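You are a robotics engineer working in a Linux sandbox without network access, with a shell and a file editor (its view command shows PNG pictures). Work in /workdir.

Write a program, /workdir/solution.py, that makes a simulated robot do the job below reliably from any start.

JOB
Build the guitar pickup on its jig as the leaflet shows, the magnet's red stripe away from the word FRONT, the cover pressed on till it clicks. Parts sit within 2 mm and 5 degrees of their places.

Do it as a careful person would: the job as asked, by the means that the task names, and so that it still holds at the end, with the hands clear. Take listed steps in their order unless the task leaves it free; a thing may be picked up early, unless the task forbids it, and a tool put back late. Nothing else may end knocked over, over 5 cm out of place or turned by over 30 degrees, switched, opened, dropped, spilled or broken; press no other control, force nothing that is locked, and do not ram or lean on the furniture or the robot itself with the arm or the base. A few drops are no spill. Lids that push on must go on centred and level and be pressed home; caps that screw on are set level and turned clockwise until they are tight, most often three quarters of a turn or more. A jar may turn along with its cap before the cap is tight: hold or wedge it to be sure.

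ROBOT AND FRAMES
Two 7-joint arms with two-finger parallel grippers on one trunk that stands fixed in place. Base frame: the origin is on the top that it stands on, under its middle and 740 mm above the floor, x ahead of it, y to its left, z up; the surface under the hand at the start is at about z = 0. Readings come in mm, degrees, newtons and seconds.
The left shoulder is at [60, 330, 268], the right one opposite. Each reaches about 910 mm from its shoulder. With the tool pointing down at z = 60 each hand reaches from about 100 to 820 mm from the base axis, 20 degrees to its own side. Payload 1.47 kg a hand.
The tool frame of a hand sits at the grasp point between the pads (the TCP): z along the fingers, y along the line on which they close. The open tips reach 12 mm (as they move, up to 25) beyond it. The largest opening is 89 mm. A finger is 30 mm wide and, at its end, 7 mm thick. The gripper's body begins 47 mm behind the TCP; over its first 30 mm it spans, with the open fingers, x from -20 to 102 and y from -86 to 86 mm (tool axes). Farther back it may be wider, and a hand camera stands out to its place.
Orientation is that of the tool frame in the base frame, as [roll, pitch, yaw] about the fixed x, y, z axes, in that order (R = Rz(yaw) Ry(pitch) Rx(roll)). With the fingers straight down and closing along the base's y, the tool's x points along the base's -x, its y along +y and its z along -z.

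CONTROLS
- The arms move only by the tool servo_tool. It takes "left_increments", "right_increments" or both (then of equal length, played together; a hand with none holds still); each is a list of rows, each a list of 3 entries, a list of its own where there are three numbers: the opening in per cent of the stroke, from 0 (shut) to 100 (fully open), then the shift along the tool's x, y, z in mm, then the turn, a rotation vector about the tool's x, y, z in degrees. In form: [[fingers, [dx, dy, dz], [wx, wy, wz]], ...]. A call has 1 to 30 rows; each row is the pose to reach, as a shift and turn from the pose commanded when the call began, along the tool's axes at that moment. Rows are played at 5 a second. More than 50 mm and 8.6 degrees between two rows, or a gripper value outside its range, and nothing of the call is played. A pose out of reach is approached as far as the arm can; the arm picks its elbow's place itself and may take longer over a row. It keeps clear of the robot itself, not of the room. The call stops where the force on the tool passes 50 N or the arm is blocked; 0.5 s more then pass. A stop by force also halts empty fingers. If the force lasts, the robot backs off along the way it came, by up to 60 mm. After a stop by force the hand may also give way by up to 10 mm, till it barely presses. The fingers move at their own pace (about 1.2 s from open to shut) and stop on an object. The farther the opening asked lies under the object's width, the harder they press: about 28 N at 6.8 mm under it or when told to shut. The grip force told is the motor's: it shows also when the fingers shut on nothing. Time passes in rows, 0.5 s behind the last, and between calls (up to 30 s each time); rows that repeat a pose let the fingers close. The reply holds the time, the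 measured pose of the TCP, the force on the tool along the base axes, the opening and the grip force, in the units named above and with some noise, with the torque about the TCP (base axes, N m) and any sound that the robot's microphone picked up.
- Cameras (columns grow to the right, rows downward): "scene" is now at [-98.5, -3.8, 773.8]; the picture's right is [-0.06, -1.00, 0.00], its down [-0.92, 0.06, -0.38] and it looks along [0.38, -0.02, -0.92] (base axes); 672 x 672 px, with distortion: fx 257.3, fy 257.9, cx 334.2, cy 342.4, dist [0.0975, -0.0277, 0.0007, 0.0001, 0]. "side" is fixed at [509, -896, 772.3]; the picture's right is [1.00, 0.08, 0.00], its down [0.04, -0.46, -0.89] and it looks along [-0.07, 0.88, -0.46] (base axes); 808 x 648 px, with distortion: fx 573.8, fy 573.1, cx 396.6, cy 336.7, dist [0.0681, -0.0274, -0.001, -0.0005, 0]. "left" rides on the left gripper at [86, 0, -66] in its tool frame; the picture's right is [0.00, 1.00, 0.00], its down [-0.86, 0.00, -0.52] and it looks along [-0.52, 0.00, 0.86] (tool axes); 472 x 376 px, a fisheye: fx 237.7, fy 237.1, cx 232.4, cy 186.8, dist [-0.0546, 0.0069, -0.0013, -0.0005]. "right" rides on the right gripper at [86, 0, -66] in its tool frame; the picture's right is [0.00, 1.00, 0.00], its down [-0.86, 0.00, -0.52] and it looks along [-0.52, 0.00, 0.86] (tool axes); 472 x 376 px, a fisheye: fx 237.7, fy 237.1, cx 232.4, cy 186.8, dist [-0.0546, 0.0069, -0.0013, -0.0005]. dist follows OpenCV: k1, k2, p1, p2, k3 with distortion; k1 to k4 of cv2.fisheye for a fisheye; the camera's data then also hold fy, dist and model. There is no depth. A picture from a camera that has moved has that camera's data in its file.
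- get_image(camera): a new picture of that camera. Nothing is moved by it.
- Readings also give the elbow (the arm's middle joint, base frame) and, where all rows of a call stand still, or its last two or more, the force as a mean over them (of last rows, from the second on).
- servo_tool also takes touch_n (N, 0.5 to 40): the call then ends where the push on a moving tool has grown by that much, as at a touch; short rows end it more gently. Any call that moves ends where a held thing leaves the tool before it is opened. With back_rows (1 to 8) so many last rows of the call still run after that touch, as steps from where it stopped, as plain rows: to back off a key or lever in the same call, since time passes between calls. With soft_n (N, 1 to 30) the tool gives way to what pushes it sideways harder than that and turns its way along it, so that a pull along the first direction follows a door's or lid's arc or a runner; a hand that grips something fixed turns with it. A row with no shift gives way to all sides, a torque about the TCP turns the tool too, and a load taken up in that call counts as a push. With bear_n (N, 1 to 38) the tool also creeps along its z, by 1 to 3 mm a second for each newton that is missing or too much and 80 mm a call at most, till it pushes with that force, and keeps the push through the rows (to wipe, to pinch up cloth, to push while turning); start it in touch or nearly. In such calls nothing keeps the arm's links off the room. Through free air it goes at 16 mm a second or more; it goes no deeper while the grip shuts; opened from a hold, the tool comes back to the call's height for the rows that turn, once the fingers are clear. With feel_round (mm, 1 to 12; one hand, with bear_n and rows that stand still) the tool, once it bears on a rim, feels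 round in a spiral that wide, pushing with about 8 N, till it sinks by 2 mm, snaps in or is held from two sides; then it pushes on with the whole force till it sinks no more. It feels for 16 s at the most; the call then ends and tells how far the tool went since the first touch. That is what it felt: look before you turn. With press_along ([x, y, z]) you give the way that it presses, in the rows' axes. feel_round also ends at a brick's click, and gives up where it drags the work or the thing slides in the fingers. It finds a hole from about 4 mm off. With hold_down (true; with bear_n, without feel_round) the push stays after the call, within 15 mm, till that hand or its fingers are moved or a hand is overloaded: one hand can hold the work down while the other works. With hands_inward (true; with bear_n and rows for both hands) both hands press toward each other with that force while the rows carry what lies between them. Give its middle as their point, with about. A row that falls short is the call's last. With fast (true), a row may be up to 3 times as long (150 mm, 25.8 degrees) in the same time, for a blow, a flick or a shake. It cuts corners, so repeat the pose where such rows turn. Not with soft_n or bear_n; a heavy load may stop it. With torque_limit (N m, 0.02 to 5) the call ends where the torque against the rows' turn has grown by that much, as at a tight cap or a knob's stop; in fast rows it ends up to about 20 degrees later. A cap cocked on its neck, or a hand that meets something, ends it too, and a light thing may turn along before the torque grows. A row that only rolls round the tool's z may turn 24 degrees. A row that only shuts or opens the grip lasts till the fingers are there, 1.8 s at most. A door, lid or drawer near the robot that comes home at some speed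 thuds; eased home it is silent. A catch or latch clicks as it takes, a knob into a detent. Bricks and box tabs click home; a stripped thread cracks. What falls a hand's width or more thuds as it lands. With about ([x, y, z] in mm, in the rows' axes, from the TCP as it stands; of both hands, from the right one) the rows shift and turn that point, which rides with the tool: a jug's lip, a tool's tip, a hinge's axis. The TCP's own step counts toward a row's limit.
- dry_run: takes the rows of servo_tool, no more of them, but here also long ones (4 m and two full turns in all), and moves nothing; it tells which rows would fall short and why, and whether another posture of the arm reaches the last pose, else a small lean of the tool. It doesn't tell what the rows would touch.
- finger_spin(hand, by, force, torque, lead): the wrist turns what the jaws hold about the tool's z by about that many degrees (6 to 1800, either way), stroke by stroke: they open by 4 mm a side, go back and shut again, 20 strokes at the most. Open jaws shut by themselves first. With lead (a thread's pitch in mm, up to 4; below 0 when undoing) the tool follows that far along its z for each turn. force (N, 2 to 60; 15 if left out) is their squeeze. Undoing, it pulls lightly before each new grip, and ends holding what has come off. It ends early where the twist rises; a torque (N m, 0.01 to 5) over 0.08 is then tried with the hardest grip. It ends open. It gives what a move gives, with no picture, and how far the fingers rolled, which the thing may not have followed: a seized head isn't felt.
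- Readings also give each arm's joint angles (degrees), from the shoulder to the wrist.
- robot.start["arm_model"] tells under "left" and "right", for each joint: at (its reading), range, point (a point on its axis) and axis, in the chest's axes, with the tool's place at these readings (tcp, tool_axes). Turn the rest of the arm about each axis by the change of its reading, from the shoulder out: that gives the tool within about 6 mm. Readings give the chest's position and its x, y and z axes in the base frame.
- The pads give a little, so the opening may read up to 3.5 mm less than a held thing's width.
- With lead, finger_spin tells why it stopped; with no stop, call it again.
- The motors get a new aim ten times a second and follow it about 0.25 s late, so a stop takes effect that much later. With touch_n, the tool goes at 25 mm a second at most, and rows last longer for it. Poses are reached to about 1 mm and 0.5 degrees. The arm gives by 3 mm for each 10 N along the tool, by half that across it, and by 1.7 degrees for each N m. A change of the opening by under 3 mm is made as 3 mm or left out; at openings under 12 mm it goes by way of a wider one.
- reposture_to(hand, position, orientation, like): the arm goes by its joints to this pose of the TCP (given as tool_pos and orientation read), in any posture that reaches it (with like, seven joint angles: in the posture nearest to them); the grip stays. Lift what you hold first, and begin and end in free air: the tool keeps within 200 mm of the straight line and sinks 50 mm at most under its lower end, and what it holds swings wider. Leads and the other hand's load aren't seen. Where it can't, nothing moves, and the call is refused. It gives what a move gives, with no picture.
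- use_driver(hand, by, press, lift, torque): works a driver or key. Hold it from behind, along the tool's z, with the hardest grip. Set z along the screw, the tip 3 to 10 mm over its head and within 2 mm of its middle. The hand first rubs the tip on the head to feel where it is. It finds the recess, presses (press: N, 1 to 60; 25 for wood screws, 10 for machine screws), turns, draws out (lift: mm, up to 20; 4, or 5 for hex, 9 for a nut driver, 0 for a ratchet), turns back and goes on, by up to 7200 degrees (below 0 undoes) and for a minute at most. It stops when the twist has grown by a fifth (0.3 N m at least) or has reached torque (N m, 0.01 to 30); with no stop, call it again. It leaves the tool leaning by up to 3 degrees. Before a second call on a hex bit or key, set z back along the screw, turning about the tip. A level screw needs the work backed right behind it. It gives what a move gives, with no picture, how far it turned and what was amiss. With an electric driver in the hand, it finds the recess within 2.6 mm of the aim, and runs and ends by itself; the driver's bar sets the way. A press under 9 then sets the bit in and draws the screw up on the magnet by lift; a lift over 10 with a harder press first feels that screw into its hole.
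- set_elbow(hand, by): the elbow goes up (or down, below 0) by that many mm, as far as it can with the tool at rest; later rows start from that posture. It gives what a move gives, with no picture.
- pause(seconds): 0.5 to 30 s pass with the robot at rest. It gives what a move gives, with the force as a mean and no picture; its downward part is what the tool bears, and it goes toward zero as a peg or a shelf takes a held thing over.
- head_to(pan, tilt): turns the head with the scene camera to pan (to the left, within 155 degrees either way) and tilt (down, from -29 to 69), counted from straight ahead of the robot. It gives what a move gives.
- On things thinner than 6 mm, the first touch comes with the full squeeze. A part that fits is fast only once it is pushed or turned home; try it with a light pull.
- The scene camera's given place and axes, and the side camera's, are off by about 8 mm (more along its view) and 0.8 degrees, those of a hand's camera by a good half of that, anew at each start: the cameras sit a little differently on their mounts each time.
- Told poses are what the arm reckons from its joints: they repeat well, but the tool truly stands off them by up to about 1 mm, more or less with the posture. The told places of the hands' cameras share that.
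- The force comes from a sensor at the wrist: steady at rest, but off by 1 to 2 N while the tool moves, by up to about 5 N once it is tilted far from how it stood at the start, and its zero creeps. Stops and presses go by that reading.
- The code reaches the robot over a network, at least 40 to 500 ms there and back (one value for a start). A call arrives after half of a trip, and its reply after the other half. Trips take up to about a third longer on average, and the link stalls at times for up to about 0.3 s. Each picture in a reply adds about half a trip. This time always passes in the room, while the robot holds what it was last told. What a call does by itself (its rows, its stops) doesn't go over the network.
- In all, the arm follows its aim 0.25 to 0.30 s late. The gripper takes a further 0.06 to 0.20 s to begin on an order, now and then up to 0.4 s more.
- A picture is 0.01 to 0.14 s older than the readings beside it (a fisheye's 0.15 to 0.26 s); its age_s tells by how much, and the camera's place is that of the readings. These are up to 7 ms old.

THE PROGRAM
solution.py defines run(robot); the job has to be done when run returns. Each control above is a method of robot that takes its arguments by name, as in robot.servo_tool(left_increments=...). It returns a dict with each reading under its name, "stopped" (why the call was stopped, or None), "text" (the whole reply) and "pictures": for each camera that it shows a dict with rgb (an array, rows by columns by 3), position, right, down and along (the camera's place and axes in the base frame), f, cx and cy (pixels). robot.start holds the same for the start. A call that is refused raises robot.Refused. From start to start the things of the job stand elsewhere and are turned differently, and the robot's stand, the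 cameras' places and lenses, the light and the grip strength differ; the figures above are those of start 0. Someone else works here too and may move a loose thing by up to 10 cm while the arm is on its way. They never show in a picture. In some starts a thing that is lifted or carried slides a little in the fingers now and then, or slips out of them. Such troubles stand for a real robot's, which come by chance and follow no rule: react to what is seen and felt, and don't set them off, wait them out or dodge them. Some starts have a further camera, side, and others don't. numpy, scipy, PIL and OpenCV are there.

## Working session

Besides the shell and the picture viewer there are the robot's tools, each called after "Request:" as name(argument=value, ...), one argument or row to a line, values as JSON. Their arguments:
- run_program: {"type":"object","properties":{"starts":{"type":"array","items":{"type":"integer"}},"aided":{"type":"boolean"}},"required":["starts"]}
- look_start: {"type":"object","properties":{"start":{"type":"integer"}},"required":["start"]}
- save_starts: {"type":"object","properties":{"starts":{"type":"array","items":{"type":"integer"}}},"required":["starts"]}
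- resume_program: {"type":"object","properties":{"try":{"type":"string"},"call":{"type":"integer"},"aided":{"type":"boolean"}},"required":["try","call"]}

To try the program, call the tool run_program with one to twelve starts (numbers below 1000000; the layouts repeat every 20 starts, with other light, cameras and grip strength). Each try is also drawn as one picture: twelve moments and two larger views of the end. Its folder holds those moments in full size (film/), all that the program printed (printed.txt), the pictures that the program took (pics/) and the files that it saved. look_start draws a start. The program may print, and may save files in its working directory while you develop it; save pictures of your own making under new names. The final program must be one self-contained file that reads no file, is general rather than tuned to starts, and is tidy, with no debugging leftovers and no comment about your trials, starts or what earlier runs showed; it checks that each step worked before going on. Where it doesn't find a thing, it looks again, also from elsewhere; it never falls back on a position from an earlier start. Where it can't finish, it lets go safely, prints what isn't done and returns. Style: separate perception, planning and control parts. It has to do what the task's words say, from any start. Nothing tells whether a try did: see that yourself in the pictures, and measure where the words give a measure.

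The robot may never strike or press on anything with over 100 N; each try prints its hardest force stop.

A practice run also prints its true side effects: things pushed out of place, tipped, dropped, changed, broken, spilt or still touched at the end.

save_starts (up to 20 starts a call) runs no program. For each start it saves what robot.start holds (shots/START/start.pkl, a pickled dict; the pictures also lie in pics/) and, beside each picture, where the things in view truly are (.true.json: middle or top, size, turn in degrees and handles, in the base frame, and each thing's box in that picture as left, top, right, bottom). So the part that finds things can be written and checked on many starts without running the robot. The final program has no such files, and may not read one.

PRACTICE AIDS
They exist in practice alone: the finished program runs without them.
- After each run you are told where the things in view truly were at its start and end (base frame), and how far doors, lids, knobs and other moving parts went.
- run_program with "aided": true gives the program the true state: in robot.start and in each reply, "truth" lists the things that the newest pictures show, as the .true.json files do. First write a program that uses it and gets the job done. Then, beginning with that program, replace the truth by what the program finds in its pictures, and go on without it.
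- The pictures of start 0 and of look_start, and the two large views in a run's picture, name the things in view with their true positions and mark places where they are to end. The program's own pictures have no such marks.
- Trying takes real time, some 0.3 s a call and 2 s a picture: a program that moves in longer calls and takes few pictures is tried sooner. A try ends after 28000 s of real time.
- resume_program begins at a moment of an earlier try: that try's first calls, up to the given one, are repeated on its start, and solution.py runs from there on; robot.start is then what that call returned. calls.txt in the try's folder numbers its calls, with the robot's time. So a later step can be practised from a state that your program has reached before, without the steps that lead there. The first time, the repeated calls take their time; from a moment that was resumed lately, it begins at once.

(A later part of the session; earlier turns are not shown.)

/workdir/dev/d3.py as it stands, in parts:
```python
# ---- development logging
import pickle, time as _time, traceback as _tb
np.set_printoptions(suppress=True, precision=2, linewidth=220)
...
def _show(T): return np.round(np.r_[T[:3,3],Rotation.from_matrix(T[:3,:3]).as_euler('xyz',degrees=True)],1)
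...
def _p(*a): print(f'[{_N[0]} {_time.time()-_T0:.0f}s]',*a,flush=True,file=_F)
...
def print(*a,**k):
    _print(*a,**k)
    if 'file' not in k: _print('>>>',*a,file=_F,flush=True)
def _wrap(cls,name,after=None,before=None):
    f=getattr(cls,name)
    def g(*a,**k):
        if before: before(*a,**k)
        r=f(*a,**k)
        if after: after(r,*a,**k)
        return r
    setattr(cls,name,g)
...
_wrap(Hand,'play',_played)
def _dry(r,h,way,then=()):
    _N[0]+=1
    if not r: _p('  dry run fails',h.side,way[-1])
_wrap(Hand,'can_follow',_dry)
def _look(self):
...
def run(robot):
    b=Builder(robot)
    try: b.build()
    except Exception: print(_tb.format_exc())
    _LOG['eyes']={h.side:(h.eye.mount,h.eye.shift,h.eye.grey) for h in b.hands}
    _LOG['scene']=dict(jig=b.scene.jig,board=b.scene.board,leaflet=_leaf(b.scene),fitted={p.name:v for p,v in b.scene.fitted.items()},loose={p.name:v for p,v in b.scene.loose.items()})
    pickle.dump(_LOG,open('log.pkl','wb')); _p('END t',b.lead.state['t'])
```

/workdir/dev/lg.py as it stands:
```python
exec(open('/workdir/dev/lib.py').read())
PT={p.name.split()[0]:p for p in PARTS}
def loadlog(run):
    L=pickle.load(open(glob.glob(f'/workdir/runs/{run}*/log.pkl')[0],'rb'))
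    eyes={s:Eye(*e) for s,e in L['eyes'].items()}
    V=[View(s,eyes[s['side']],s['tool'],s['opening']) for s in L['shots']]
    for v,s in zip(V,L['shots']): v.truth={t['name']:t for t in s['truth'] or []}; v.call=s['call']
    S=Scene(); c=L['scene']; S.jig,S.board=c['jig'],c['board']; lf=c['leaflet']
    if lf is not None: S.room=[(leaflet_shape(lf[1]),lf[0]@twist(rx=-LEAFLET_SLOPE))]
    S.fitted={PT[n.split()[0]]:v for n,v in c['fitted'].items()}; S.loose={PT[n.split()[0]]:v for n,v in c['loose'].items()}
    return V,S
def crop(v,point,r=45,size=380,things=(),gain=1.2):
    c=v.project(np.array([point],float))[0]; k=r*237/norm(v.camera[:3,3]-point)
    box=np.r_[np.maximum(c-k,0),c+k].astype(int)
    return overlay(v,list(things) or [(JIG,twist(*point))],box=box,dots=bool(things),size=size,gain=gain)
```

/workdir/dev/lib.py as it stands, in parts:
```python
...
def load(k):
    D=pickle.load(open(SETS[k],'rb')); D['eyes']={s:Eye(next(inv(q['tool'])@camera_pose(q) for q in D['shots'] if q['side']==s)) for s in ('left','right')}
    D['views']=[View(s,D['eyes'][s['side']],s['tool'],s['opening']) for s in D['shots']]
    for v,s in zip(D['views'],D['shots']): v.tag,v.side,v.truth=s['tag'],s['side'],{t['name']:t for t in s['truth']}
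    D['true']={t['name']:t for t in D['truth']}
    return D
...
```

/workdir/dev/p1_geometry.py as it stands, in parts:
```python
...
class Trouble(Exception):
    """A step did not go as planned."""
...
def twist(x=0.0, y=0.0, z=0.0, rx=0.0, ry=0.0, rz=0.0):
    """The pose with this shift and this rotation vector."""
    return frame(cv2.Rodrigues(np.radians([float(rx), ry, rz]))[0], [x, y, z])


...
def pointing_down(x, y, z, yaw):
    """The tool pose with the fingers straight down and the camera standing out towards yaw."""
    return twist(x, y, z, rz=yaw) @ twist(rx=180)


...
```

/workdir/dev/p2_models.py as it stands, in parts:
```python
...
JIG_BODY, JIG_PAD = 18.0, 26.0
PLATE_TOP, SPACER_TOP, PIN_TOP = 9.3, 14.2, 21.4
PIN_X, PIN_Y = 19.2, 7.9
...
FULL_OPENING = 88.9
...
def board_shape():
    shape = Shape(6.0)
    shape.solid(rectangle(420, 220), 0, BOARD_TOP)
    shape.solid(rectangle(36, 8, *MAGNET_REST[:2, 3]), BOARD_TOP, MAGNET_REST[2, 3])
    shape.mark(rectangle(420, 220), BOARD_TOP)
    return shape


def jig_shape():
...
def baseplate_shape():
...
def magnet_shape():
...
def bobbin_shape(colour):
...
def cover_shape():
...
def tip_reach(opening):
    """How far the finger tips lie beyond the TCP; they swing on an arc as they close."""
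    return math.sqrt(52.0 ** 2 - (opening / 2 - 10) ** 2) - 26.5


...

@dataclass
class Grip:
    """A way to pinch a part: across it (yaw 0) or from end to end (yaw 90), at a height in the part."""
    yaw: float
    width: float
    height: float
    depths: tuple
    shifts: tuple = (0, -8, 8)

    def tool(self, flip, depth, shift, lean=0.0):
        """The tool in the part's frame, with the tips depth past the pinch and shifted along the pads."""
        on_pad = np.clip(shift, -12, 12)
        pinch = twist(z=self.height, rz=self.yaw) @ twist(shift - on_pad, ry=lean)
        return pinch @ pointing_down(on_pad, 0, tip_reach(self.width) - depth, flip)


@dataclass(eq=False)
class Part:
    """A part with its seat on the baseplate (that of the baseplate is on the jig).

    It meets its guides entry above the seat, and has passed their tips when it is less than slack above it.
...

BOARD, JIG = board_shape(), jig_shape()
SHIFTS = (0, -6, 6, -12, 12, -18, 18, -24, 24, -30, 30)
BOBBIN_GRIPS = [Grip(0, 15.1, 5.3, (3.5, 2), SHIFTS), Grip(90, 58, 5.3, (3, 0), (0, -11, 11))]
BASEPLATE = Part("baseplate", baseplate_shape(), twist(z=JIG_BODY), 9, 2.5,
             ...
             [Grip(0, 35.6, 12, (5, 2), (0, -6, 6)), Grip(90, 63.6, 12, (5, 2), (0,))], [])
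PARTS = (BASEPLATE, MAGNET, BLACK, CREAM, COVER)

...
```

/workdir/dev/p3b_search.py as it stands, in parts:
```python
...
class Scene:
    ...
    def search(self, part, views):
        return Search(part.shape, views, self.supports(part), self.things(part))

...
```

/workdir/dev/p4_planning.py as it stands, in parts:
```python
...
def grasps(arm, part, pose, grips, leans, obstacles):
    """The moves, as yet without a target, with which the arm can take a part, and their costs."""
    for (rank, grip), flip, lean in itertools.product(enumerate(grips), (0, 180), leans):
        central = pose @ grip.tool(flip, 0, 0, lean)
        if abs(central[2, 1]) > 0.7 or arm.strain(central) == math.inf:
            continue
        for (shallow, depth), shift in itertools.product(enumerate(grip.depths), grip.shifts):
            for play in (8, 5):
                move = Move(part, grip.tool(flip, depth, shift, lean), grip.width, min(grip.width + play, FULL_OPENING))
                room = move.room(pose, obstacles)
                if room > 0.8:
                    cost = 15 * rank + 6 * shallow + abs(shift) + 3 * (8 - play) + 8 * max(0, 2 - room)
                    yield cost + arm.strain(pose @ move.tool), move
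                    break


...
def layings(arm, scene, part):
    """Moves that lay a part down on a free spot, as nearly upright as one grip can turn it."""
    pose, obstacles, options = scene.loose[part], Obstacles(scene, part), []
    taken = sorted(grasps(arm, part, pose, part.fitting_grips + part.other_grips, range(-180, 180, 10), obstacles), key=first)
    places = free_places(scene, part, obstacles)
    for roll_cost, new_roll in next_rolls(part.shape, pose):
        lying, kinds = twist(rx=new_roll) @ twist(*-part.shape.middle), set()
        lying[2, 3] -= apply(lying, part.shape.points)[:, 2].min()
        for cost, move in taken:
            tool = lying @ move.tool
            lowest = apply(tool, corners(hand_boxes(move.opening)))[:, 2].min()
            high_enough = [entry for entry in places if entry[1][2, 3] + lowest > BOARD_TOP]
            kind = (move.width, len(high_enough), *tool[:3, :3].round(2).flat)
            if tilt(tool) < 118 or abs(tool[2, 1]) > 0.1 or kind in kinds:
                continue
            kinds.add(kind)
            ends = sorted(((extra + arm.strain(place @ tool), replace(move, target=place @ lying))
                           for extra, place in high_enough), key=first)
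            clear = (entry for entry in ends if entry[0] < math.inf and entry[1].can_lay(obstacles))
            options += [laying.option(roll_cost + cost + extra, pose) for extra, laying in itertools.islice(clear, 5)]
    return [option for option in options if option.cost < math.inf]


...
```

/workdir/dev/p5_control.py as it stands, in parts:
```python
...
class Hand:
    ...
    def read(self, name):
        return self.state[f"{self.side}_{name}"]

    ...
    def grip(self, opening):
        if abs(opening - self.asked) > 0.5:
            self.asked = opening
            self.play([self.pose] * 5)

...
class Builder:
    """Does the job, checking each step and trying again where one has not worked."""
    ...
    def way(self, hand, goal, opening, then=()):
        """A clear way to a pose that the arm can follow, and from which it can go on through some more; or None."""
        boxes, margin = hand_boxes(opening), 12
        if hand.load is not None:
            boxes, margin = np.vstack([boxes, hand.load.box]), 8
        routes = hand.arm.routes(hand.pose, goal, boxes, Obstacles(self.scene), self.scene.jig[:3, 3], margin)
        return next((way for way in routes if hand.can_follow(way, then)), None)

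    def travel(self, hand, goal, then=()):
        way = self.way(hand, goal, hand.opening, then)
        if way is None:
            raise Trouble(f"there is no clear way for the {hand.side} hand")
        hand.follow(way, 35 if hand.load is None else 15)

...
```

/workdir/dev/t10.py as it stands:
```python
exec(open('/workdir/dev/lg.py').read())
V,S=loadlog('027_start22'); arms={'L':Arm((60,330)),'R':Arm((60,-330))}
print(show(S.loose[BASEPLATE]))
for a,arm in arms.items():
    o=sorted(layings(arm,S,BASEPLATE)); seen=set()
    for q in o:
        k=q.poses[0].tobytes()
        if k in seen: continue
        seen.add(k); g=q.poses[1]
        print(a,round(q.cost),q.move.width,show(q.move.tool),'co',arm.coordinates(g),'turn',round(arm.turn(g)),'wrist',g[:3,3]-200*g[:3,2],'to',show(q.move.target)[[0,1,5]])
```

```bash
cd /workdir/dev; export OMP_NUM_THREADS=1 OPENBLAS_NUM_THREADS=1; python - <<'E'
p='/workdir/dev/p2_models.py'; s=open(p).read()
i=s.index('@dataclass\nclass Grip:'); j=s.index('@dataclass(eq=False)')
s=s[:i]+'''@dataclass
class Grip:
    """A way to pinch a part: across it (yaw 0) or from end to end (yaw 90), at a height and a place along it."""
    yaw: float
    width: float
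    height: float
    depths: tuple
    shifts: tuple = (0, -6, 6, -12, 12)
    place: float = 0.0

    def tool(self, flip, depth, shift, lean=0.0):
        """The tool in the part's frame, with the tips depth past the pinch and shifted along the pads."""
        pinch = twist(self.place, 0, self.height, rz=self.yaw) @ twist(ry=lean)
        return pinch @ pointing_down(shift, 0, tip_reach(self.width) - depth, flip)

    def at(self, *places):
        return [replace(self, place=place) for place in places]


'''+s[j:]
i=s.index('SHIFTS = ('); j=s.index('PARTS = (')
s=s[:i]+'''BOBBIN_GRIPS = [Grip(0, 15.1, 5.3, (3.5, 2)), Grip(90, 58, 5.3, (3, 0), (0, -11, 11)),
                *Grip(0, 15.1, 5.3, (3.5, 2)).at(-9, 9, -18, 18)]
BASEPLATE = Part("baseplate", baseplate_shape(), twist(z=JIG_BODY), 9, 2.5,
                 [Grip(0, 31.9, 8.6, (4.6, 3))],
                 [Grip(90, 60, 8.6, (4.6, 3)), *Grip(0, 31.9, 8.6, (4.6, 3)).at(-18, 18),
                  *Grip(0, 30.5, 12.5, (2.5, 1)).at(-22, 22), Grip(90, 84.9, 0.6, (4, 2))])
MAGNET = Part("magnet", magnet_shape(), twist(z=PLATE_TOP), 12.5, 4.65,
              [Grip(0, 10.3, 2.4, (1.2,), (0,))],
              [Grip(0, 10.3, 2.4, (3, 1.2, 0.4)), Grip(90, 49.7, 2.4, (3, 1.2)),
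               *Grip(0, 10.3, 2.4, (3, 1.2, 0.4)).at(-9, 9, -18, 18)],
              (0,), (1.8, 1.5, 1.3, 9, 1.7, 3))
BLACK = Part("black bobbin", bobbin_shape("black"), twist(0, -PIN_Y, SPACER_TOP), 7.5, 3.5,
             [Grip(90, 58, 5.3, (3, 1, -1), (0, -4, 4, -7, 7))], BOBBIN_GRIPS)
CREAM = Part("cream bobbin", bobbin_shape("cream"), twist(0, PIN_Y, SPACER_TOP), 11, 3.5,
             [Grip(90, 58, 5.3, (3, 1, -1), (5, -5, 8, -8))], BOBBIN_GRIPS)
COVER = Part("cover", cover_shape(), twist(z=7.9), 17.5, 3.5,
             [Grip(0, 35.6, 12, (5, 2), (0, -6, 6)), Grip(90, 63.6, 12, (5, 2), (0,))],
             [*Grip(0, 35.6, 12, (5, 0)).at(0, -18, 18), Grip(90, 63.6, 12, (5, 0))])
'''+s[j:]
open(p,'w').write(s)
p='/workdir/dev/p4_planning.py'; s=open(p).read()
s=s.replace("for (rank, grip), flip, lean in itertools.product(enumerate(grips), (0, 180), leans):","for (rank, grip), flip, lean in itertools.product(enumerate(grips), (0, 180), leans):")
s=s.replace("cost = 15 * rank + 6 * shallow + abs(shift) + 3 * (8 - play) + 8 * max(0, 2 - room)","cost = 15 * min(rank, 2) + abs(grip.place) + abs(shift) + 6 * shallow + 3 * (8 - play)\n                    cost += 8 * max(0, 2 - room)")
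s=s.replace("kind = (move.width, len(high_enough), *tool[:3, :3].round(2).flat)","kind = (move.width, len(high_enough), round(tool[0, 3] / 25), *tool[:3, :3].round(2).flat)")
open(p,'w').write(s)
E
time python t10.py | cut -c1-200 | grep -v " 60 \["
```

```text
[113.  227.6  -0.   -0.   -0.   96.3]
L 138 30.5 [-23.7   0.   39.5 180.   30.  180. ] co [115.6  204.03  39.49  29.82   3.28 -83.72] turn -18 wrist [126.53 104.63 212.69] to [190.  194.1  90.1]
L 145 30.5 [-19.    0.   39.4 180.   20.  180. ] co [115.08 208.72  39.38  19.88   2.19 -83.72] turn -18 wrist [122.56 140.72 227.31] to [205.6 174.8  90.1]
L 148 30.5 [-28.4   0.   38.8 180.   40.  180. ] co [116.11 199.4   38.78  39.76   4.38 -83.72] turn -17 wrist [130.17  71.61 191.98] to [205.6 174.8  60.1]
L 158 30.5 [ 21.    0.   38.2 180.   30.  180. ] co [110.7  248.51  38.19  29.82   3.28 -83.72] turn -26 wrist [121.64 149.11 211.39] to [205.6 174.8  90.1]
L 166 30.5 [ 16.6   0.   37.6 180.   40.  180. ] co [111.19 244.1   37.63  39.76   4.38 -83.72] turn -25 wrist [125.25 116.31 190.84] to [205.6 174.8  60.1]
L 661 30.5 [-20.3   0.   37.4 180.   10.  180. ] co [115.22 207.44  37.41   9.94   1.09 -83.72] turn -18 wrist [119.02 172.92 234.37] to [205.6 174.8  90.1]
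L 670 30.5 [  8.3   0.   34.3 180.  -60.    0. ] co [112.09 235.88  34.26  59.64   6.56  96.28] turn 157 wrist [131.04  63.71 134.26] to [205.6 194.1  90.1]
L 671 30.5 [ 12.3   0.   36.3 180.  -50.    0. ] co [111.65 239.84  36.3   49.7    5.47  96.28] turn 156 wrist [128.41  87.55 164.86] to [205.6 194.1  90.1]
L 675 30.5 [ 16.6   0.   37.6 180.  -40.    0. ] co [111.19 244.1   37.63  39.76   4.38  96.28] turn 155 wrist [125.25 116.31 190.84] to [205.6 194.1  90.1]
L 682 30.5 [ 25.    0.   39.4 180.   20.  180. ] co [110.27 252.45  39.38  19.88   2.19 -83.72] turn -27 wrist [117.75 184.46 227.31] to [205.6 174.8  90.1]
L 687 30.5 [ 21.    0.   38.2 180.  -30.    0. ] co [110.7  248.51  38.19  29.82   3.28  96.28] turn 154 wrist [121.64 149.11 211.39] to [205.6 174.8  90.1]
L 710 30.5 [ 25.    0.   39.4 180.  -20.    0. ] co [110.27 252.45  39.38  19.88   2.19  96.28] turn 153 wrist [117.75 184.46 227.31] to [205.6 174.8  90.1]
R 122 30.5 [-20.3   0.   37.4 180.  -10.    0. ] co [115.22 207.44  37.41   9.94   1.09  96.28] turn 12 wrist [119.02 172.92 234.37] to [190.  194.1  90.1]
R 629 30.5 [-19.    0.   39.4 180.  -20.    0. ] co [115.08 208.72  39.38  19.88   2.19  96.28] turn 12 wrist [122.56 140.72 227.31] to [190.  194.1 120.1]
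R 639 30.5 [-23.7   0.   39.5 180.  -30.    0. ] co [115.6  204.03  39.49  29.82   3.28  96.28] turn 12 wrist [126.53 104.63 212.69] to [190.  194.1 150.1]
R 645 30.5 [ 16.6   0.   37.6 180.  -40.    0. ] co [111.19 244.1   37.63  39.76   4.38  96.28] turn 11 wrist [125.25 116.31 190.84] to [190.  194.1 150.1]
R 650 30.5 [ 25.    0.   39.4 180.  -20.    0. ] co [110.27 252.45  39.38  19.88   2.19  96.28] turn 11 wrist [117.75 184.46 227.31] to [190.  194.1 120.1]
R 652 30.5 [-28.4   0.   38.8 180.  -40.    0. ] co [116.11 199.4   38.78  39.76   4.38  96.28] turn 12 wrist [130.17  71.61 191.98] to [190.  194.1 150.1]
R 653 30.5 [ 21.    0.   38.2 180.  -30.    0. ] co [110.7  248.51  38.19  29.82   3.28  96.28] turn 11 wrist [121.64 149.11 211.39] to [190.  194.1 150.1]
R 661 30.5 [ 12.3   0.   36.3 180.  -50.    0. ] co [111.65 239.84  36.3   49.7    5.47  96.28] turn 11 wrist [128.41  87.55 164.86] to [221.2 194.1 150.1]
R 679 30.5 [  8.3   0.   34.3 180.  -60.    0. ] co [112.09 235.88  34.26  59.64   6.56  96.28] turn 12 wrist [131.04  63.71 134.26] to [ 190.   174.7 -179.9]
real	0m1.429s
user	0m1.381s
sys	0m0.052s
```

```bash
cd /workdir/dev; cat build.sh; cat > d5.py <<'E'

# ---- development: drops on purpose over the assembly
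import os as _os
_RNG=np.random.default_rng(int.from_bytes(_os.urandom(4),'little'))
_TODO={MAGNET,BLACK,CREAM,COVER}
_insert=Builder.insert
def _drop(self,hand,move):
    part=move.part
    if part not in _TODO: return _insert(self,hand,move)
    _TODO.discard(part); r=_RNG
    s=r.choice([3,8,16]); t=move.target@twist(*r.normal(size=2)*s,part.entry+r.uniform(10,30),rz=r.normal()*s*1.5)@twist(rx=r.uniform(-1,1)*25)
    try: self.travel(hand,t@inv(hand.load.pose))
    except Trouble: return _insert(self,hand,move)
    a=hand.asked; hand.grip(min(move.width+12,FULL_OPENING)); hand.grip(a)
    _p('SABOTAGE',part.name,_show(t))
    raise Trouble(f'the {part.name} was dropped on purpose')
Builder.insert=_drop
E
./build.sh d3.py
```

```text
#!/bin/bash
cd /workdir/dev; cat p1_geometry.py p2_models.py p3_vision.py p3b_search.py p4_planning.py p5_control.py $1 > ../solution.py; python -c "import ast;ast.parse(open('/workdir/solution.py').read())"
```

Request:
run_program(
  starts=[22],
  aided=true,
)

```text
start 22: the program ran to its end; ended at 531 s after 424 calls; force stops 0; side effects: none; picture: runs/028_start22/film.png
truly, at the start (base frame, mm): pickup baseplate middle [113.0, 228.0, 11.0], turned -84.0 degrees; bar magnet middle [290.0, 180.0, 20.0], turned 90.0 degrees; black coil bobbin middle [404.0, 150.0, 6.0], turned 42.0 degrees; cream coil bobbin middle [156.0, -131.0, 15.0], turned 21.0 degrees; pickup cover middle [243.0, -132.0, 19.0], turned -56.0 degrees; guitar pickup leaflet middle [548.0, 63.0, 133.0], turned -89.0 degrees; pickup jig middle [245.0, 40.0, 22.0], turned -90.0 degrees; pickup work board middle [245.0, 40.0, 9.0], turned -90.0 degrees; blue pedal lead middle [264.0, 503.0, 4.0]; drum pad set volume knob middle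 [761.0, -220.0, 84.0], turned to 0.0 degrees (shut 0.0, open 270.0); blue patch plug middle [155.0, 482.0, 7.0], turned -90.0 degrees; red pedal lead middle [264.0, 587.0, 4.0]; blue patch plug middle [155.0, 524.0, 7.0], turned -90.0 degrees; red patch plug middle [155.0, 566.0, 7.0], turned -90.0 degrees
truly, at the end (base frame, mm): pickup baseplate middle [245.0, 40.0, 38.0], turned -90.0 degrees; bar magnet middle [245.0, 40.0, 39.0], turned -90.0 degrees; black coil bobbin middle [237.0, 40.0, 47.0], turned 90.0 degrees; cream coil bobbin middle [253.0, 40.0, 47.0], turned 90.0 degrees; pickup cover middle [245.0, 40.0, 45.0], turned -90.0 degrees; yellow pedal lead middle [264.0, -423.0, 4.0]; green pedal lead middle [264.0, -507.0, 4.0]; blue pedal lead middle [264.0, 503.0, 4.0]; yellow patch plug middle [155.0, -402.0, 7.0], turned -90.0 degrees; yellow patch plug middle [155.0, -444.0, 7.0], turned -90.0 degrees; green patch plug middle [155.0, -486.0, 7.0], turned -90.0 degrees; blue patch plug middle [155.0, 482.0, 7.0], turned -90.0 degrees; green patch plug middle [155.0, -528.0, 7.0], turned -90.0 degrees; blue patch plug middle [155.0, 524.0, 7.0], turned -90.0 degrees; red pedal lead middle [264.0, 587.0, 4.0]; red patch plug middle [155.0, 566.0, 7.0], turned -90.0 degrees
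truly, parts that move: drum pad set volume knob turns from 0 (shut) to 270 (open) degrees: 0 at the start, 0 to 0 on the way, 0 at the end
The pickup is built, and its cover has clicked.
```

```bash
cd /workdir/dev; sed -i 's/p5_control.py $1/p5_control.py $@/' build.sh; ./build.sh d3.py d5.py
```

```text
(no output)
```

Request:
run_program(
  starts=[24,27,29,38],
  aided=true,
)

```text
start 24: the program ran to its end; ended at 769 s after 514 calls; force stops 0; side effects: none; picture: runs/029_start24/film.png
truly, at the start (base frame, mm): pickup baseplate middle [206.0, 66.0, 20.0], turned -121.0 degrees; bar magnet middle [340.0, 130.0, 20.0], turned 90.0 degrees; black coil bobbin middle [456.0, -22.0, 6.0], turned 4.0 degrees; cream coil bobbin middle [208.0, -78.0, 15.0], turned -134.0 degrees; pickup cover middle [293.0, -150.0, 19.0], turned -90.0 degrees; guitar pickup leaflet middle [610.0, -11.0, 133.0], turned -92.0 degrees; pickup jig middle [295.0, -10.0, 22.0], turned -90.0 degrees; pickup work board middle [295.0, -10.0, 9.0], turned -90.0 degrees; yellow pedal lead middle [314.0, -473.0, 4.0]; blue pedal lead middle [314.0, 453.0, 4.0]
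truly, at the end (base frame, mm): pickup baseplate middle [295.0, -10.0, 38.0], turned -90.0 degrees; bar magnet middle [295.0, -11.0, 39.0], turned -91.0 degrees; black coil bobbin middle [287.0, -11.0, 47.0], turned 90.0 degrees; cream coil bobbin middle [303.0, -11.0, 47.0], turned -90.0 degrees; pickup cover middle [295.0, -10.0, 45.0], turned -90.0 degrees; blue pedal lead middle [314.0, 453.0, 4.0]; yellow pedal lead middle [314.0, -473.0, 4.0]; blue patch plug middle [205.0, 432.0, 7.0], turned -90.0 degrees; yellow patch plug middle [205.0, -452.0, 7.0], turned -90.0 degrees; blue patch plug middle [205.0, 474.0, 7.0], turned -90.0 degrees; yellow patch plug middle [205.0, -494.0, 7.0], turned -90.0 degrees; red patch plug middle [205.0, 516.0, 7.0], turned -90.0 degrees; red pedal lead middle [314.0, 537.0, 4.0]; green patch plug middle [205.0, -536.0, 7.0], turned -90.0 degrees; green pedal lead middle [314.0, -557.0, 4.0]; red patch plug middle [205.0, 558.0, 7.0], turned -90.0 degrees
truly, parts that move: drum pad set volume knob turns from 0 (shut) to 270 (open) degrees: 0 at the start, 0 to 0 on the way, 0 at the end
Trying again: the black bobbin was dropped on purpose.
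Trying again: the cream bobbin was dropped on purpose.
Trying again: there is no clear way for the left hand.
Trying again: the cover was dropped on purpose.
The pickup is built, and its cover has clicked.

start 27: the program ran to its end; ended at 1353 s after 722 calls; force stops 0; side effects: none; picture: runs/029_start27/film.png
truly, at the start (base frame, mm): pickup baseplate middle [209.0, 136.0, 20.0], turned 104.0 degrees; bar magnet middle [340.0, 130.0, 20.0], turned 90.0 degrees; black coil bobbin middle [387.0, -185.0, 15.0], turned -89.0 degrees; cream coil bobbin middle [189.0, -51.0, 15.0], turned -92.0 degrees; pickup cover middle [293.0, -150.0, 19.0], turned -90.0 degrees; guitar pickup leaflet middle [563.0, -102.0, 133.0], turned -100.0 degrees; pickup jig middle [295.0, -10.0, 22.0], turned -90.0 degrees; pickup work board middle [295.0, -10.0, 9.0], turned -90.0 degrees; yellow pedal lead middle [314.0, -473.0, 4.0]; yellow patch plug middle [205.0, -452.0, 7.0], turned -90.0 degrees; blue pedal lead middle [314.0, 453.0, 4.0]
truly, at the end (base frame, mm): pickup baseplate middle [295.0, -10.0, 38.0], turned 90.0 degrees; bar magnet middle [294.0, -10.0, 39.0], turned -90.0 degrees; black coil bobbin middle [286.0, -10.0, 47.0], turned -90.0 degrees; cream coil bobbin middle [303.0, -10.0, 47.0], turned -89.0 degrees; pickup cover middle [295.0, -10.0, 45.0], turned 89.0 degrees; blue pedal lead middle [314.0, 453.0, 4.0]; yellow pedal lead middle [314.0, -473.0, 4.0]; blue patch plug middle [205.0, 432.0, 7.0], turned -90.0 degrees; yellow patch plug middle [205.0, -452.0, 7.0], turned -90.0 degrees; blue patch plug middle [205.0, 474.0, 7.0], turned -90.0 degrees; yellow patch plug middle [205.0, -494.0, 7.0], turned -90.0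 degrees; red pedal lead middle [314.0, 537.0, 4.0]; red patch plug middle [205.0, 516.0, 7.0], turned -90.0 degrees; green patch plug middle [205.0, -536.0, 7.0], turned -90.0 degrees; green pedal lead middle [314.0, -557.0, 4.0]; red patch plug middle [205.0, 558.0, 7.0], turned -90.0 degrees
Trying again: the baseplate has slipped.
Trying again: the black bobbin was dropped on purpose.
Trying again: there is no clear way for the right hand.
Trying again: there is no clear way for the right hand.
Trying again: the cream bobbin was dropped on purpose.
solution.py:1690: UserWarning: Gimbal lock detected. Setting third angle to zero since it is not possible to uniquely determine all angles.
  if after: after(r,*a,**k)
Trying again: there is no clear way for the right hand.
Trying again: there is no clear way for the right hand.
Trying again: there is no clear way for the right hand.
Trying again: the cover was dropped on purpose.
Trying again: the right hand did not get through (stopped in row 5 (right hand): the held thing left the tool; the commanded pose is now the measured one).
The pickup is built, and its cover has clicked.

start 29: the program ran to its end; ended at 739 s after 404 calls; force stops 0; side effects: none; picture: runs/029_start29/film.png
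truly, at the start (base frame, mm): pickup baseplate middle [156.0, 56.0, 16.0], turned -129.0 degrees; bar magnet middle [340.0, 230.0, 20.0], turned 90.0 degrees; black coil bobbin middle [438.0, 0.0, 6.0], turned -96.0 degrees; cream coil bobbin middle [313.0, -136.0, 6.0], turned 24.0 degrees; pickup cover middle [283.0, -37.0, 19.0], turned 16.0 degrees; guitar pickup leaflet middle [586.0, 68.0, 133.0], turned -93.0 degrees; pickup jig middle [295.0, 90.0, 22.0], turned -90.0 degrees; pickup work board middle [295.0, 90.0, 9.0], turned -90.0 degrees; yellow pedal lead middle [314.0, -373.0, 4.0]; yellow patch plug middle [205.0, -352.0, 7.0], turned -90.0 degrees
truly, at the end (base frame, mm): pickup baseplate middle [295.0, 90.0, 38.0], turned 90.0 degrees; bar magnet middle [295.0, 90.0, 39.0], turned -90.0 degrees; black coil bobbin middle [245.0, 237.0, 15.0], turned 61.0 degrees; cream coil bobbin middle [313.0, -136.0, 6.0], turned 24.0 degrees; pickup cover middle [283.0, -37.0, 19.0], turned 16.0 degrees; green pedal lead middle [314.0, -457.0, 4.0]; yellow pedal lead middle [314.0, -373.0, 4.0]; green patch plug middle [205.0, -436.0, 7.0], turned -90.0 degrees; yellow patch plug middle [205.0, -394.0, 7.0], turned -90.0 degrees; green patch plug middle [205.0, -478.0, 7.0], turned -90.0 degrees; yellow patch plug middle [205.0, -352.0, 7.0], turned -90.0 degrees; blue patch plug middle [205.0, 532.0, 7.0], turned -90.0 degrees; blue pedal lead middle [314.0, 553.0, 4.0]; blue patch plug middle [205.0, 574.0, 7.0], turned -90.0 degrees; red patch plug middle [205.0, 616.0, 7.0], turned -90.0 degrees; red pedal lead middle [314.0, 637.0, 4.0]
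truly, parts that move: drum pad set volume knob turns from 0 (shut) to 270 (open) degrees: 0 at the start, 0 to 0 on the way, 0 at the end
Trying again: there is no clear way for the left hand.
Trying again: the black bobbin has been moved.
Trying again: the black bobbin was dropped on purpose.
Trying again: the black bobbin lies out of the hands' reach.
Trying again: the black bobbin lies out of the hands' reach.
Trying again: the black bobbin lies out of the hands' reach.
Trying again: the black bobbin lies out of the hands' reach.
Trying again: the black bobbin lies out of the hands' reach.
Trying again: the black bobbin lies out of the hands' reach.
Trying again: the black bobbin lies out of the hands' reach.
Trying again: the black bobbin lies out of the hands' reach.
Trying again: the black bobbin lies out of the hands' reach.
Trying again: the black bobbin lies out of the hands' reach.
Gave up, as the black bobbin could not be fitted. Not done: the black bobbin is not fitted, the cream bobbin is not fitted, the cover is not fitted, the cover is not pressed home.

start 38: the program ran to its end; ended at 990 s after 604 calls; force stops 0; side effects: none; picture: runs/029_start38/film.png
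truly, at the start (base frame, mm): pickup baseplate middle [220.0, -69.0, 20.0], turned 174.0 degrees; bar magnet middle [340.0, 230.0, 20.0], turned 90.0 degrees; black coil bobbin middle [404.0, 213.0, 15.0], turned -1.0 degrees; cream coil bobbin middle [161.0, 219.0, 6.0], turned -98.0 degrees; pickup cover middle [317.0, -100.0, 19.0], turned 145.0 degrees; guitar pickup leaflet middle [593.0, 94.0, 133.0], turned -85.0 degrees; pickup jig middle [295.0, 90.0, 22.0], turned -90.0 degrees; pickup work board middle [295.0, 90.0, 9.0], turned -90.0 degrees; blue pedal lead middle [314.0, 553.0, 4.0]; red pedal lead middle [314.0, 637.0, 4.0]; blue patch plug middle [205.0, 532.0, 7.0], turned -90.0 degrees; blue patch plug middle [205.0, 574.0, 7.0], turned -90.0 degrees; drum pad set volume knob middle [811.0, -170.0, 84.0], turned to 0.0 degrees (shut 0.0, open 270.0)
truly, at the end (base frame, mm): pickup baseplate middle [295.0, 90.0, 38.0], turned 90.0 degrees; bar magnet middle [295.0, 90.0, 39.0], turned -90.0 degrees; black coil bobbin middle [287.0, 90.0, 47.0], turned -90.0 degrees; cream coil bobbin middle [303.0, 90.0, 47.0], turned -89.0 degrees; pickup cover middle [295.0, 90.0, 45.0], turned -89.0 degrees; green pedal lead middle [314.0, -457.0, 4.0]; yellow pedal lead middle [314.0, -373.0, 4.0]; green patch plug middle [205.0, -436.0, 7.0], turned -90.0 degrees; yellow patch plug middle [205.0, -394.0, 7.0], turned -90.0 degrees; green patch plug middle [205.0, -478.0, 7.0], turned -90.0 degrees; yellow patch plug middle [205.0, -352.0, 7.0], turned -90.0 degrees; blue patch plug middle [205.0, 532.0, 7.0], turned -90.0 degrees; blue pedal lead middle [314.0, 553.0, 4.0]; blue patch plug middle [205.0, 574.0, 7.0], turned -90.0 degrees; red patch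 plug middle [205.0, 616.0, 7.0], turned -90.0 degrees; red pedal lead middle [314.0, 637.0, 4.0]
truly, parts that move: drum pad set volume knob turns from 0 (shut) to 270 (open) degrees: 0 at the start, 0 to 0 on the way, 0 at the end
Trying again: the magnet was dropped on purpose.
Trying again: the magnet lies out of the hands' reach.
Trying again: the black bobbin was dropped on purpose.
Trying again: the cream bobbin was dropped on purpose.
Trying again: the cover was dropped on purpose.
The pickup is built, and its cover has clicked.
```

```bash
cd /workdir; cat > dev/sx.py <<'E'
import sys,glob,re
for f in sorted(glob.glob(f'/workdir/runs/{sys.argv[1]}*/log.txt')):
    print('==',f.split('/')[3]); last=None; n=0
    pat=sys.argv[2] if len(sys.argv)>2 else 'MOVE|>>>|SABOT|measure|dry run'
    w=int(sys.argv[3]) if len(sys.argv)>3 else 170
    for l in open(f):
        if not re.search(pat,l): continue
        l=re.sub(r'\s+',' ',l.strip()); l=re.sub(r'(\d)\.0?(?=[ \],])',r'\1',l); l=l.replace('[ ','[').replace(' ]',']').replace(' bobbin','').replace('Trying again: ','')
        if 'dry run' in l: n+=1; continue
        if n: print(f'   ({n} dry fails)'); n=0
        k=re.sub(r'^\[\d+ \d+s\]','',l)[:25]
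        l=re.sub(r'^\[(\d+) \d+s\]',r'\1',l)
        print(l[:w])
E
python dev/sx.py 029_start29 "MOVE|>>>|SABOT|measure black|dry run|confirm black" | head -30; python dev/sx.py 029_start27 "MOVE|>>>|SABOT|measure [bc][lr]|dry run" | sed -n 6,48p
```

```text
== 029_start29
69 MOVE left baseplate fit [6 0 29.2 180 0 0] 39.9 cost 15 at [156.8 60.5 34.5 173.2 -5.6 51.3] to [294.5 89.5 27 0 0 -89.9]
111 MOVE left magnet fit [0 0 26.5 180 0 0] 18.3 cost 7 at [339.5 229.5 43.4 180 0 90.8] to [294.6 89.3 36.3 -0 0 -89.1]
   (10 dry fails)
>>> there is no clear way for the left hand.
151 MOVE left magnet fit [0 0 26.5 180 0 180] 18.3 cost 18 at [339.6 230 43.4 180 0 -89.4] to [294.6 89.3 36.3 -0 0 -89.1]
190 measure black True [32, 33] [438 -0.4 0 0 0 85.3] [0.8, 0.73] true [438, 0, 6] y-96 t0
194 MOVE left black fit [0 0 24.2 180 0 90] 66 cost 14 at [438 -0.4 24.2 -180 -0 175.3] to [286.8 89 41.2 -0 0 -89.2]
195 confirm black False 34 [438 -0.4 0 0 0 85.3] 0 true [442, 67, 6] y-96 t0
>>> the black has been moved.
203 measure black False [35, 36] [438 -0.4 0 0 0 85.3] [0, 0] true [442, 67, 6] y-96 t0
215 measure black True [39, 40] [441.6 67 0 -0 0 -95.2] [0.74, 0.84] true [442, 67, 6] y-96 t0
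219 MOVE left black fit [-0 -7 28.2 180 0 90] 66 cost 22 at [434.6 67.6 28.2 -180 0 -5.2] to [286.8 89 41.2 -0 0 -89.2]
220 confirm black True 41 [441.3 67.4 0 -0 0 -94.8] 0.74 true [442, 67, 6] y-96 t0
231 SABOTAGE black [261.4 76.7 74.7 -16.1 0 -91]
>>> the black was dropped on purpose.
240 measure black False [43, 44] [261.2 75.5 73.7 -15.8 -0.3 -91] [0.09, 0.12] true [246, 71, 29] y-32 t106
252 measure black True [47, 48] [243.5 65.6 27.7 -73.5 -33.1 -31.5] [0.54, 0.92] true [246, 71, 29] y-32 t106
>>> the black lies out of the hands' reach.
258 measure black True [49, 50] [247.5 75.7 30.3 109.5 -33.2 -31.8] [0.92, 0.79] true [246, 71, 29] y-32 t106
>>> the black lies out of the hands' reach.
264 measure black True [51, 52] [243.7 66.1 27.3 -70.2 -33 -32] [0.81, 0.73] true [246, 71, 29] y-32 t106
>>> the black lies out of the hands' reach.
269 measure black True [53, 54] [247.3 75.5 30.4 109.1 -33.1 -31.7] [0.94, 0.84] true [246, 71, 29] y-32 t106
>>> the black lies out of the hands' reach.
274 measure black True [55, 56] [247.4 75.3 30.5 108.6 -33.1 -31.8] [0.85, 0.88] true [246, 71, 29] y-32 t106
>>> the black lies out of the hands' reach.
279 measure black True [57, 58] [247.6 75.3 30.4 108.6 -33.2 -31.6] [0.88, 0.86] true [246, 71, 29] y-32 t106
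>>> the black lies out of the hands' reach.
284 measure black False [59, 60] [247.6 75.3 30.4 108.6 -33.2 -31.6] [0.84, 0.73] true [246, 71, 29] y-32 t106
164 measure black True [31, 32] [386.8 -185.1 9 -0 0 90.7] [0.92, 0.8] true [387, -185, 15] y-89 t0
168 MOVE right black fit [0 0 24.2 180 0 -90] 66 cost 0 at [386.8 -185.1 33.2 180 -0 0.7] to [287.1 -10.1 41.2 0 -0 90.1]
180 SABOTAGE black [292.9 -8.3 69.6 -23 -0 88.6]
>>> the black was dropped on purpose.
189 measure black True [35, 36] [288.6 -8.6 46.9 -58.8 0.1 -90.3] [0.75, 0.88] true [293, -9, 51] y-90 t60
   (2 dry fails)
195 MOVE right black LAY [-0 -13.4 21.3 180 -40 90] 66 cost 56 at [299.8 -8.7 69.4 -179.9 18.8 -0.3] to [265.1 117 11 -15 -0 90.4]
   (5 dry fails)
>>> there is no clear way for the right hand.
226 measure black True [39, 40] [288.5 -8.1 47.2 -58.8 -0 -90] [0.77, 0.9] true [294, -8, 51] y-90 t59
230 MOVE right black LAY [-0 -10 22.8 180 -50 90] 66 cost 57 at [302.8 -8.1 67.6 180 8.8 0] to [265.1 117 11 -15 -0 90.4]
   (5 dry fails)
>>> there is no clear way for the right hand.
262 measure black True [43, 44] [288.3 -8 47.7 -60 0.3 -90.1] [0.76, 0.92] true [294, -8, 51] y-90 t59
267 MOVE right black LAY [-0 -10.5 24.7 180 -10 90] 66 cost 56 at [304.4 -8.2 69.1 -179.5 50 0.3] to [283.7 117.2 9 -0 0 -89.6]
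296 measure black True [47, 48] [285.6 117.3 9 -0 -0 91.7] [0.87, 0.74] true [286, 117, 15] y-89 t0
300 MOVE right black fit [0 0 24.2 180 0 -90] 66 cost 0 at [285.6 117.3 33.2 -180 -0 1.7] to [287.1 -10.1 41.2 0 -0 90.1]
336 measure cream True [54, 55] [188.8 -51.3 9 -0 -0 -92] [0.8, 0.86] true [189, -51, 15] y-92 t0
   (1 dry fails)
343 MOVE right cream fit [-0 -5 24.2 180 0 90] 66 cost 11 at [183.8 -51.1 33.2 180 0 -2] to [303 -9.9 41.2 0 -0 90]
357 SABOTAGE cream [296.6 -8.2 74 -4.2 -0 67.9]
>>> the cream was dropped on purpose.
366 measure cream False [58, 59] [296.5 -8.5 73.9 -4.4 0.4 68] [0.2, 0.3] true [351, -2, 27] y21 t99
379 measure cream True [62, 63] [349 3.2 27.1 94.4 26.7 20] [0.96, 0.57] true [351, -2, 27] y21 t99
383 MOVE right cream LAY [0 22.9 10.3 90 -90 0] 66 cost 129 at [362.5 -4.7 46.8 153.2 3.9 -71.9] to [247.5 117.2 13.9 40 0 -89.7]
   (5 dry fails)
>>> there is no clear way for the right hand.
413 measure cream True [66, 67] [349.8 3.8 26.5 95.7 24.7 18.5] [0.95, 0.58] true [352, -2, 26] y20 t98
417 MOVE right cream LAY [0 23.4 6.2 -0 -80 90] 66 cost 127 at [361.5 -1.3 47.1 155.3 -3.9 -69.8] to [247.5 117.2 13.9 40 0 -89.7]
   (5 dry fails)
>>> there is no clear way for the right hand.
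448 measure cream True [70, 71] [350.9 3.8 26.8 96.1 25 18.5] [0.95, 0.64] true [353, -1, 26] y19 t98
452 MOVE right cream LAY [0 23.4 6.2 -0 -80 90] 66 cost 187 at [362.7 -1.4 47.3 154.9 -3.5 -69.8] to [247.5 117.2 13.9 40 0 -89.7]
   (5 dry fails)
>>> there is no clear way for the right hand.
477 measure cream True [74, 75] [346.8 4.8 21.1 3.8 25.5 8.8] [0.93, 0.84] true [349, 4, 26] y9 t26
481 MOVE right cream fit [0 5 28.2 180 0 90] 66 cost 33 at [358.4 9.8 46.8 -154.5 -3.4 97.1] to [303 -9.9 41.2 -0 0 -90]
544 MOVE right cover fit [0 0 31.9 180 0 0] 43.6 cost 0 at [292.8 -150 40.9 180 -0 90.1] to [295 -10 34.9 0 -0 90]
557 SABOTAGE cover [287.5 -14.9 82.2 -21 -0 78.5]
>>> the cover was dropped on purpose.
582 MOVE right cover LAY [0 15.5 14.7 -180 -80 -90] 71.6 cost 102 at [266.9 -11.9 60.7 -179.5 10 -0.4] to [252.4 112.3 16.3 25 0 -89.7]
>>> the right hand did not get through (stopped in row 5 (right hand): the held thing left the tool; the commanded pose is now the measured one).
608 MOVE right cover LAY [-0 -7.1 -7.5 0 -20 -90] 71.6 cost 110 at [224.4 83.1 35.2 180 20 123.2] to [239.2 112.3 31.4 -107 -0 90.3]
```

```bash
cd /workdir/dev; python sx.py 029_start38 "MOVE|>>>|SABOT|measure mag|dry run|offset mag" | sed -n 3,16p; python - <<'E'
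p='/workdir/dev/d3.py'; s=open(p).read()
s=s.replace("""def _dry(r,h,way,then=()):
    _N[0]+=1
    if not r: _p('  dry run fails',h.side,way[-1])
_wrap(Hand,'can_follow',_dry)""","""class _Robot:
    def __init__(self,r): self.r=r; self.text=''
    def __getattr__(self,n): return getattr(self.r,n)
    def dry_run(self,**k):
        try: o=self.r.dry_run(**k); self.text=o['text']; return o
        except self.r.Refused as e: self.text='REFUSED '+str(e); raise
def _dry(r,h,way,then=()):
    _N[0]+=1
    if not r: _p('  dry run fails',h.side,len(way),np.round(way[0]),np.round(way[-1]),np.round(h.read('joint angles')),h.robot.text.replace('hand would fall short',''))
_wrap(Hand,'can_follow',_dry)""")
s=s.replace("b=Builder(robot)","b=Builder(_Robot(robot))")
s=s.replace("import pickle, time","import warnings; warnings.filterwarnings('ignore',message='Gimbal')\nimport pickle, time")
open(p,'w').write(s)
p='/workdir/dev/p2_models.py'; s=open(p).read()
s=s.replace('''    """A way to pinch a part: across it (yaw 0) or from end to end (yaw 90), at a height and a place along it."""
    yaw: float
''','''    """A way to pinch a part, at a height and a place along it; sense turns the closing line from the part's y."""
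    sense: np.ndarray
''')
s=s.replace("pinch = twist(self.place, 0, self.height, rz=self.yaw) @ twist(ry=lean)","pinch = twist(self.place, 0, self.height) @ self.sense @ twist(ry=lean)")
s=s.replace("Grip(0, ","Grip(ACROSS, ").replace("Grip(90, ","Grip(ENDWISE, ")
s=s.replace("BOARD, JIG = board_shape(), jig_shape()\n","BOARD, JIG = board_shape(), jig_shape()\nACROSS, ENDWISE, FACEWISE = twist(), twist(rz=90), twist(rx=90)\n")
s=s.replace("*Grip(ACROSS, 15.1, 5.3, (3.5, 2)).at(-9, 9, -18, 18)]","*Grip(ACROSS, 15.1, 5.3, (3.5, 2)).at(-9, 9, -18, 18),\n                *Grip(FACEWISE, 11.4, 5.7, (3.5, 0, -2.5)).at(0, -9, 9, -18, 18)]")
s=s.replace("*Grip(ACROSS, 10.3, 2.4, (3, 1.2, 0.4)).at(-9, 9, -18, 18)],","*Grip(ACROSS, 10.3, 2.4, (3, 1.2, 0.4)).at(-9, 9, -18, 18),\n               *Grip(FACEWISE, 4.8, 2.4, (3, 0, -2)).at(0, -9, 9, -18, 18)],")
s=s.replace("[*Grip(ACROSS, 35.6, 12, (5, 0)).at(0, -18, 18), Grip(ENDWISE, 63.6, 12, (5, 0))])","[*Grip(ACROSS, 35.6, 12, (5, 0)).at(0, -18, 18), Grip(ENDWISE, 63.6, 12, (5, 0)),\n              *Grip(FACEWISE, 18.7, 9.3, (0, -8)).at(0, -18, 18)])")
open(p,'w').write(s)
E
sed -n '/^BOARD, JIG/,/^PARTS/p' p2_models.py; ./build.sh d3.py
```

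```text
109 measure magnet True [21, 22] [339.5 229.4 16.9 -0 0 90.3] [1, 1] true [340, 230, 20] y90 t0
114 MOVE left magnet fit [0 0 26.5 180 0 0] 18.3 cost 7 at [339.5 229.4 43.4 180 0 90.3] to [294.7 89.3 36.3 -0 0 -89.7]
127 SABOTAGE magnet [297.7 84.3 69 13.8 0 -82.4]
>>> the magnet was dropped on purpose.
136 measure magnet True [25, 26] [293.6 84.3 38.6 -12.4 -4.4 -89.2] [0.92, 0.95] true [295, 85, 41] y-90 t4
>>> the magnet lies out of the hands' reach.
142 measure magnet True [27, 28] [294.5 84.9 38.1 -3.6 -3.6 -89.4] [0.83, 0.97] true [295, 85, 41] y-90 t4
148 offset magnet True [29, 30] [1.79 -0.24 1.82 0.15 -3.43 -0.07] [0.94, 0.81] [0.47 0.39] true [295, 85, 41] y-90 t4
152 MOVE left magnet LAY [2 0 29.9 180 30 0] 18.3 cost 89 at [296.4 84.7 68.1 176 26.3 -91.4] to [285.5 -19.9 8.9 0 0 -89.4]
179 measure magnet True [33, 34] [285.4 -20.1 8.9 0 -0 -89.2] [0.96, 1] true [286, -20, 12] y-90 t0
183 MOVE left magnet fit [0 0 26.5 180 0 0] 18.3 cost 9 at [285.4 -20.1 35.4 -180 -0 -89.2] to [294.9 89.3 36.3 -0 0 -89.5]
214 offset magnet True [38, 39] [0.05 -0.58 0.05 -0.49 -0.25 -0.1] [0.75, 0.98] [0.55 0.2] true [295, 89, 39] y-90 t0
225 MOVE left black fit [0 0 24.2 180 0 90] 66 cost 0 at [403.6 212.8 33.2 180 0 89.7] to [286.8 89.4 41.2 -0 -0 -89.7]
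237 SABOTAGE black [282.3 94.9 78.5 14 -0 -83.8]
BOARD, JIG = board_shape(), jig_shape()
ACROSS, ENDWISE, FACEWISE = twist(), twist(rz=90), twist(rx=90)
BOBBIN_GRIPS = [Grip(ACROSS, 15.1, 5.3, (3.5, 2)), Grip(ENDWISE, 58, 5.3, (3, 0), (0, -11, 11)),
                *Grip(ACROSS, 15.1, 5.3, (3.5, 2)).at(-9, 9, -18, 18),
                *Grip(FACEWISE, 11.4, 5.7, (3.5, 0, -2.5)).at(0, -9, 9, -18, 18)]
BASEPLATE = Part("baseplate", baseplate_shape(), twist(z=JIG_BODY), 9, 2.5,
                 [Grip(ACROSS, 31.9, 8.6, (4.6, 3))],
                 [Grip(ENDWISE, 60, 8.6, (4.6, 3)), *Grip(ACROSS, 31.9, 8.6, (4.6, 3)).at(-18, 18),
                  *Grip(ACROSS, 30.5, 12.5, (2.5, 1)).at(-22, 22), Grip(ENDWISE, 84.9, 0.6, (4, 2))])
MAGNET = Part("magnet", magnet_shape(), twist(z=PLATE_TOP), 12.5, 4.65,
              [Grip(ACROSS, 10.3, 2.4, (1.2,), (0,))],
              [Grip(ACROSS, 10.3, 2.4, (3, 1.2, 0.4)), Grip(ENDWISE, 49.7, 2.4, (3, 1.2)),
               *Grip(ACROSS, 10.3, 2.4, (3, 1.2, 0.4)).at(-9, 9, -18, 18),
               *Grip(FACEWISE, 4.8, 2.4, (3, 0, -2)).at(0, -9, 9, -18, 18)],
              (0,), (1.8, 1.5, 1.3, 9, 1.7, 3))
BLACK = Part("black bobbin", bobbin_shape("black"), twist(0, -PIN_Y, SPACER_TOP), 7.5, 3.5,
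             [Grip(ENDWISE, 58, 5.3, (3, 1, -1), (0, -4, 4, -7, 7))], BOBBIN_GRIPS)
CREAM = Part("cream bobbin", bobbin_shape("cream"), twist(0, PIN_Y, SPACER_TOP), 11, 3.5,
             [Grip(ENDWISE, 58, 5.3, (3, 1, -1), (5, -5, 8, -8))], BOBBIN_GRIPS)
COVER = Part("cover", cover_shape(), twist(z=7.9), 17.5, 3.5,
             [Grip(ACROSS, 35.6, 12, (5, 2), (0, -6, 6)), Grip(ENDWISE, 63.6, 12, (5, 2), (0,))],
             [*Grip(ACROSS, 35.6, 12, (5, 0)).at(0, -18, 18), Grip(ENDWISE, 63.6, 12, (5, 0)),
              *Grip(FACEWISE, 18.7, 9.3, (0, -8)).at(0, -18, 18)])
PARTS = (BASEPLATE, MAGNET, BLACK, CREAM, COVER)
```

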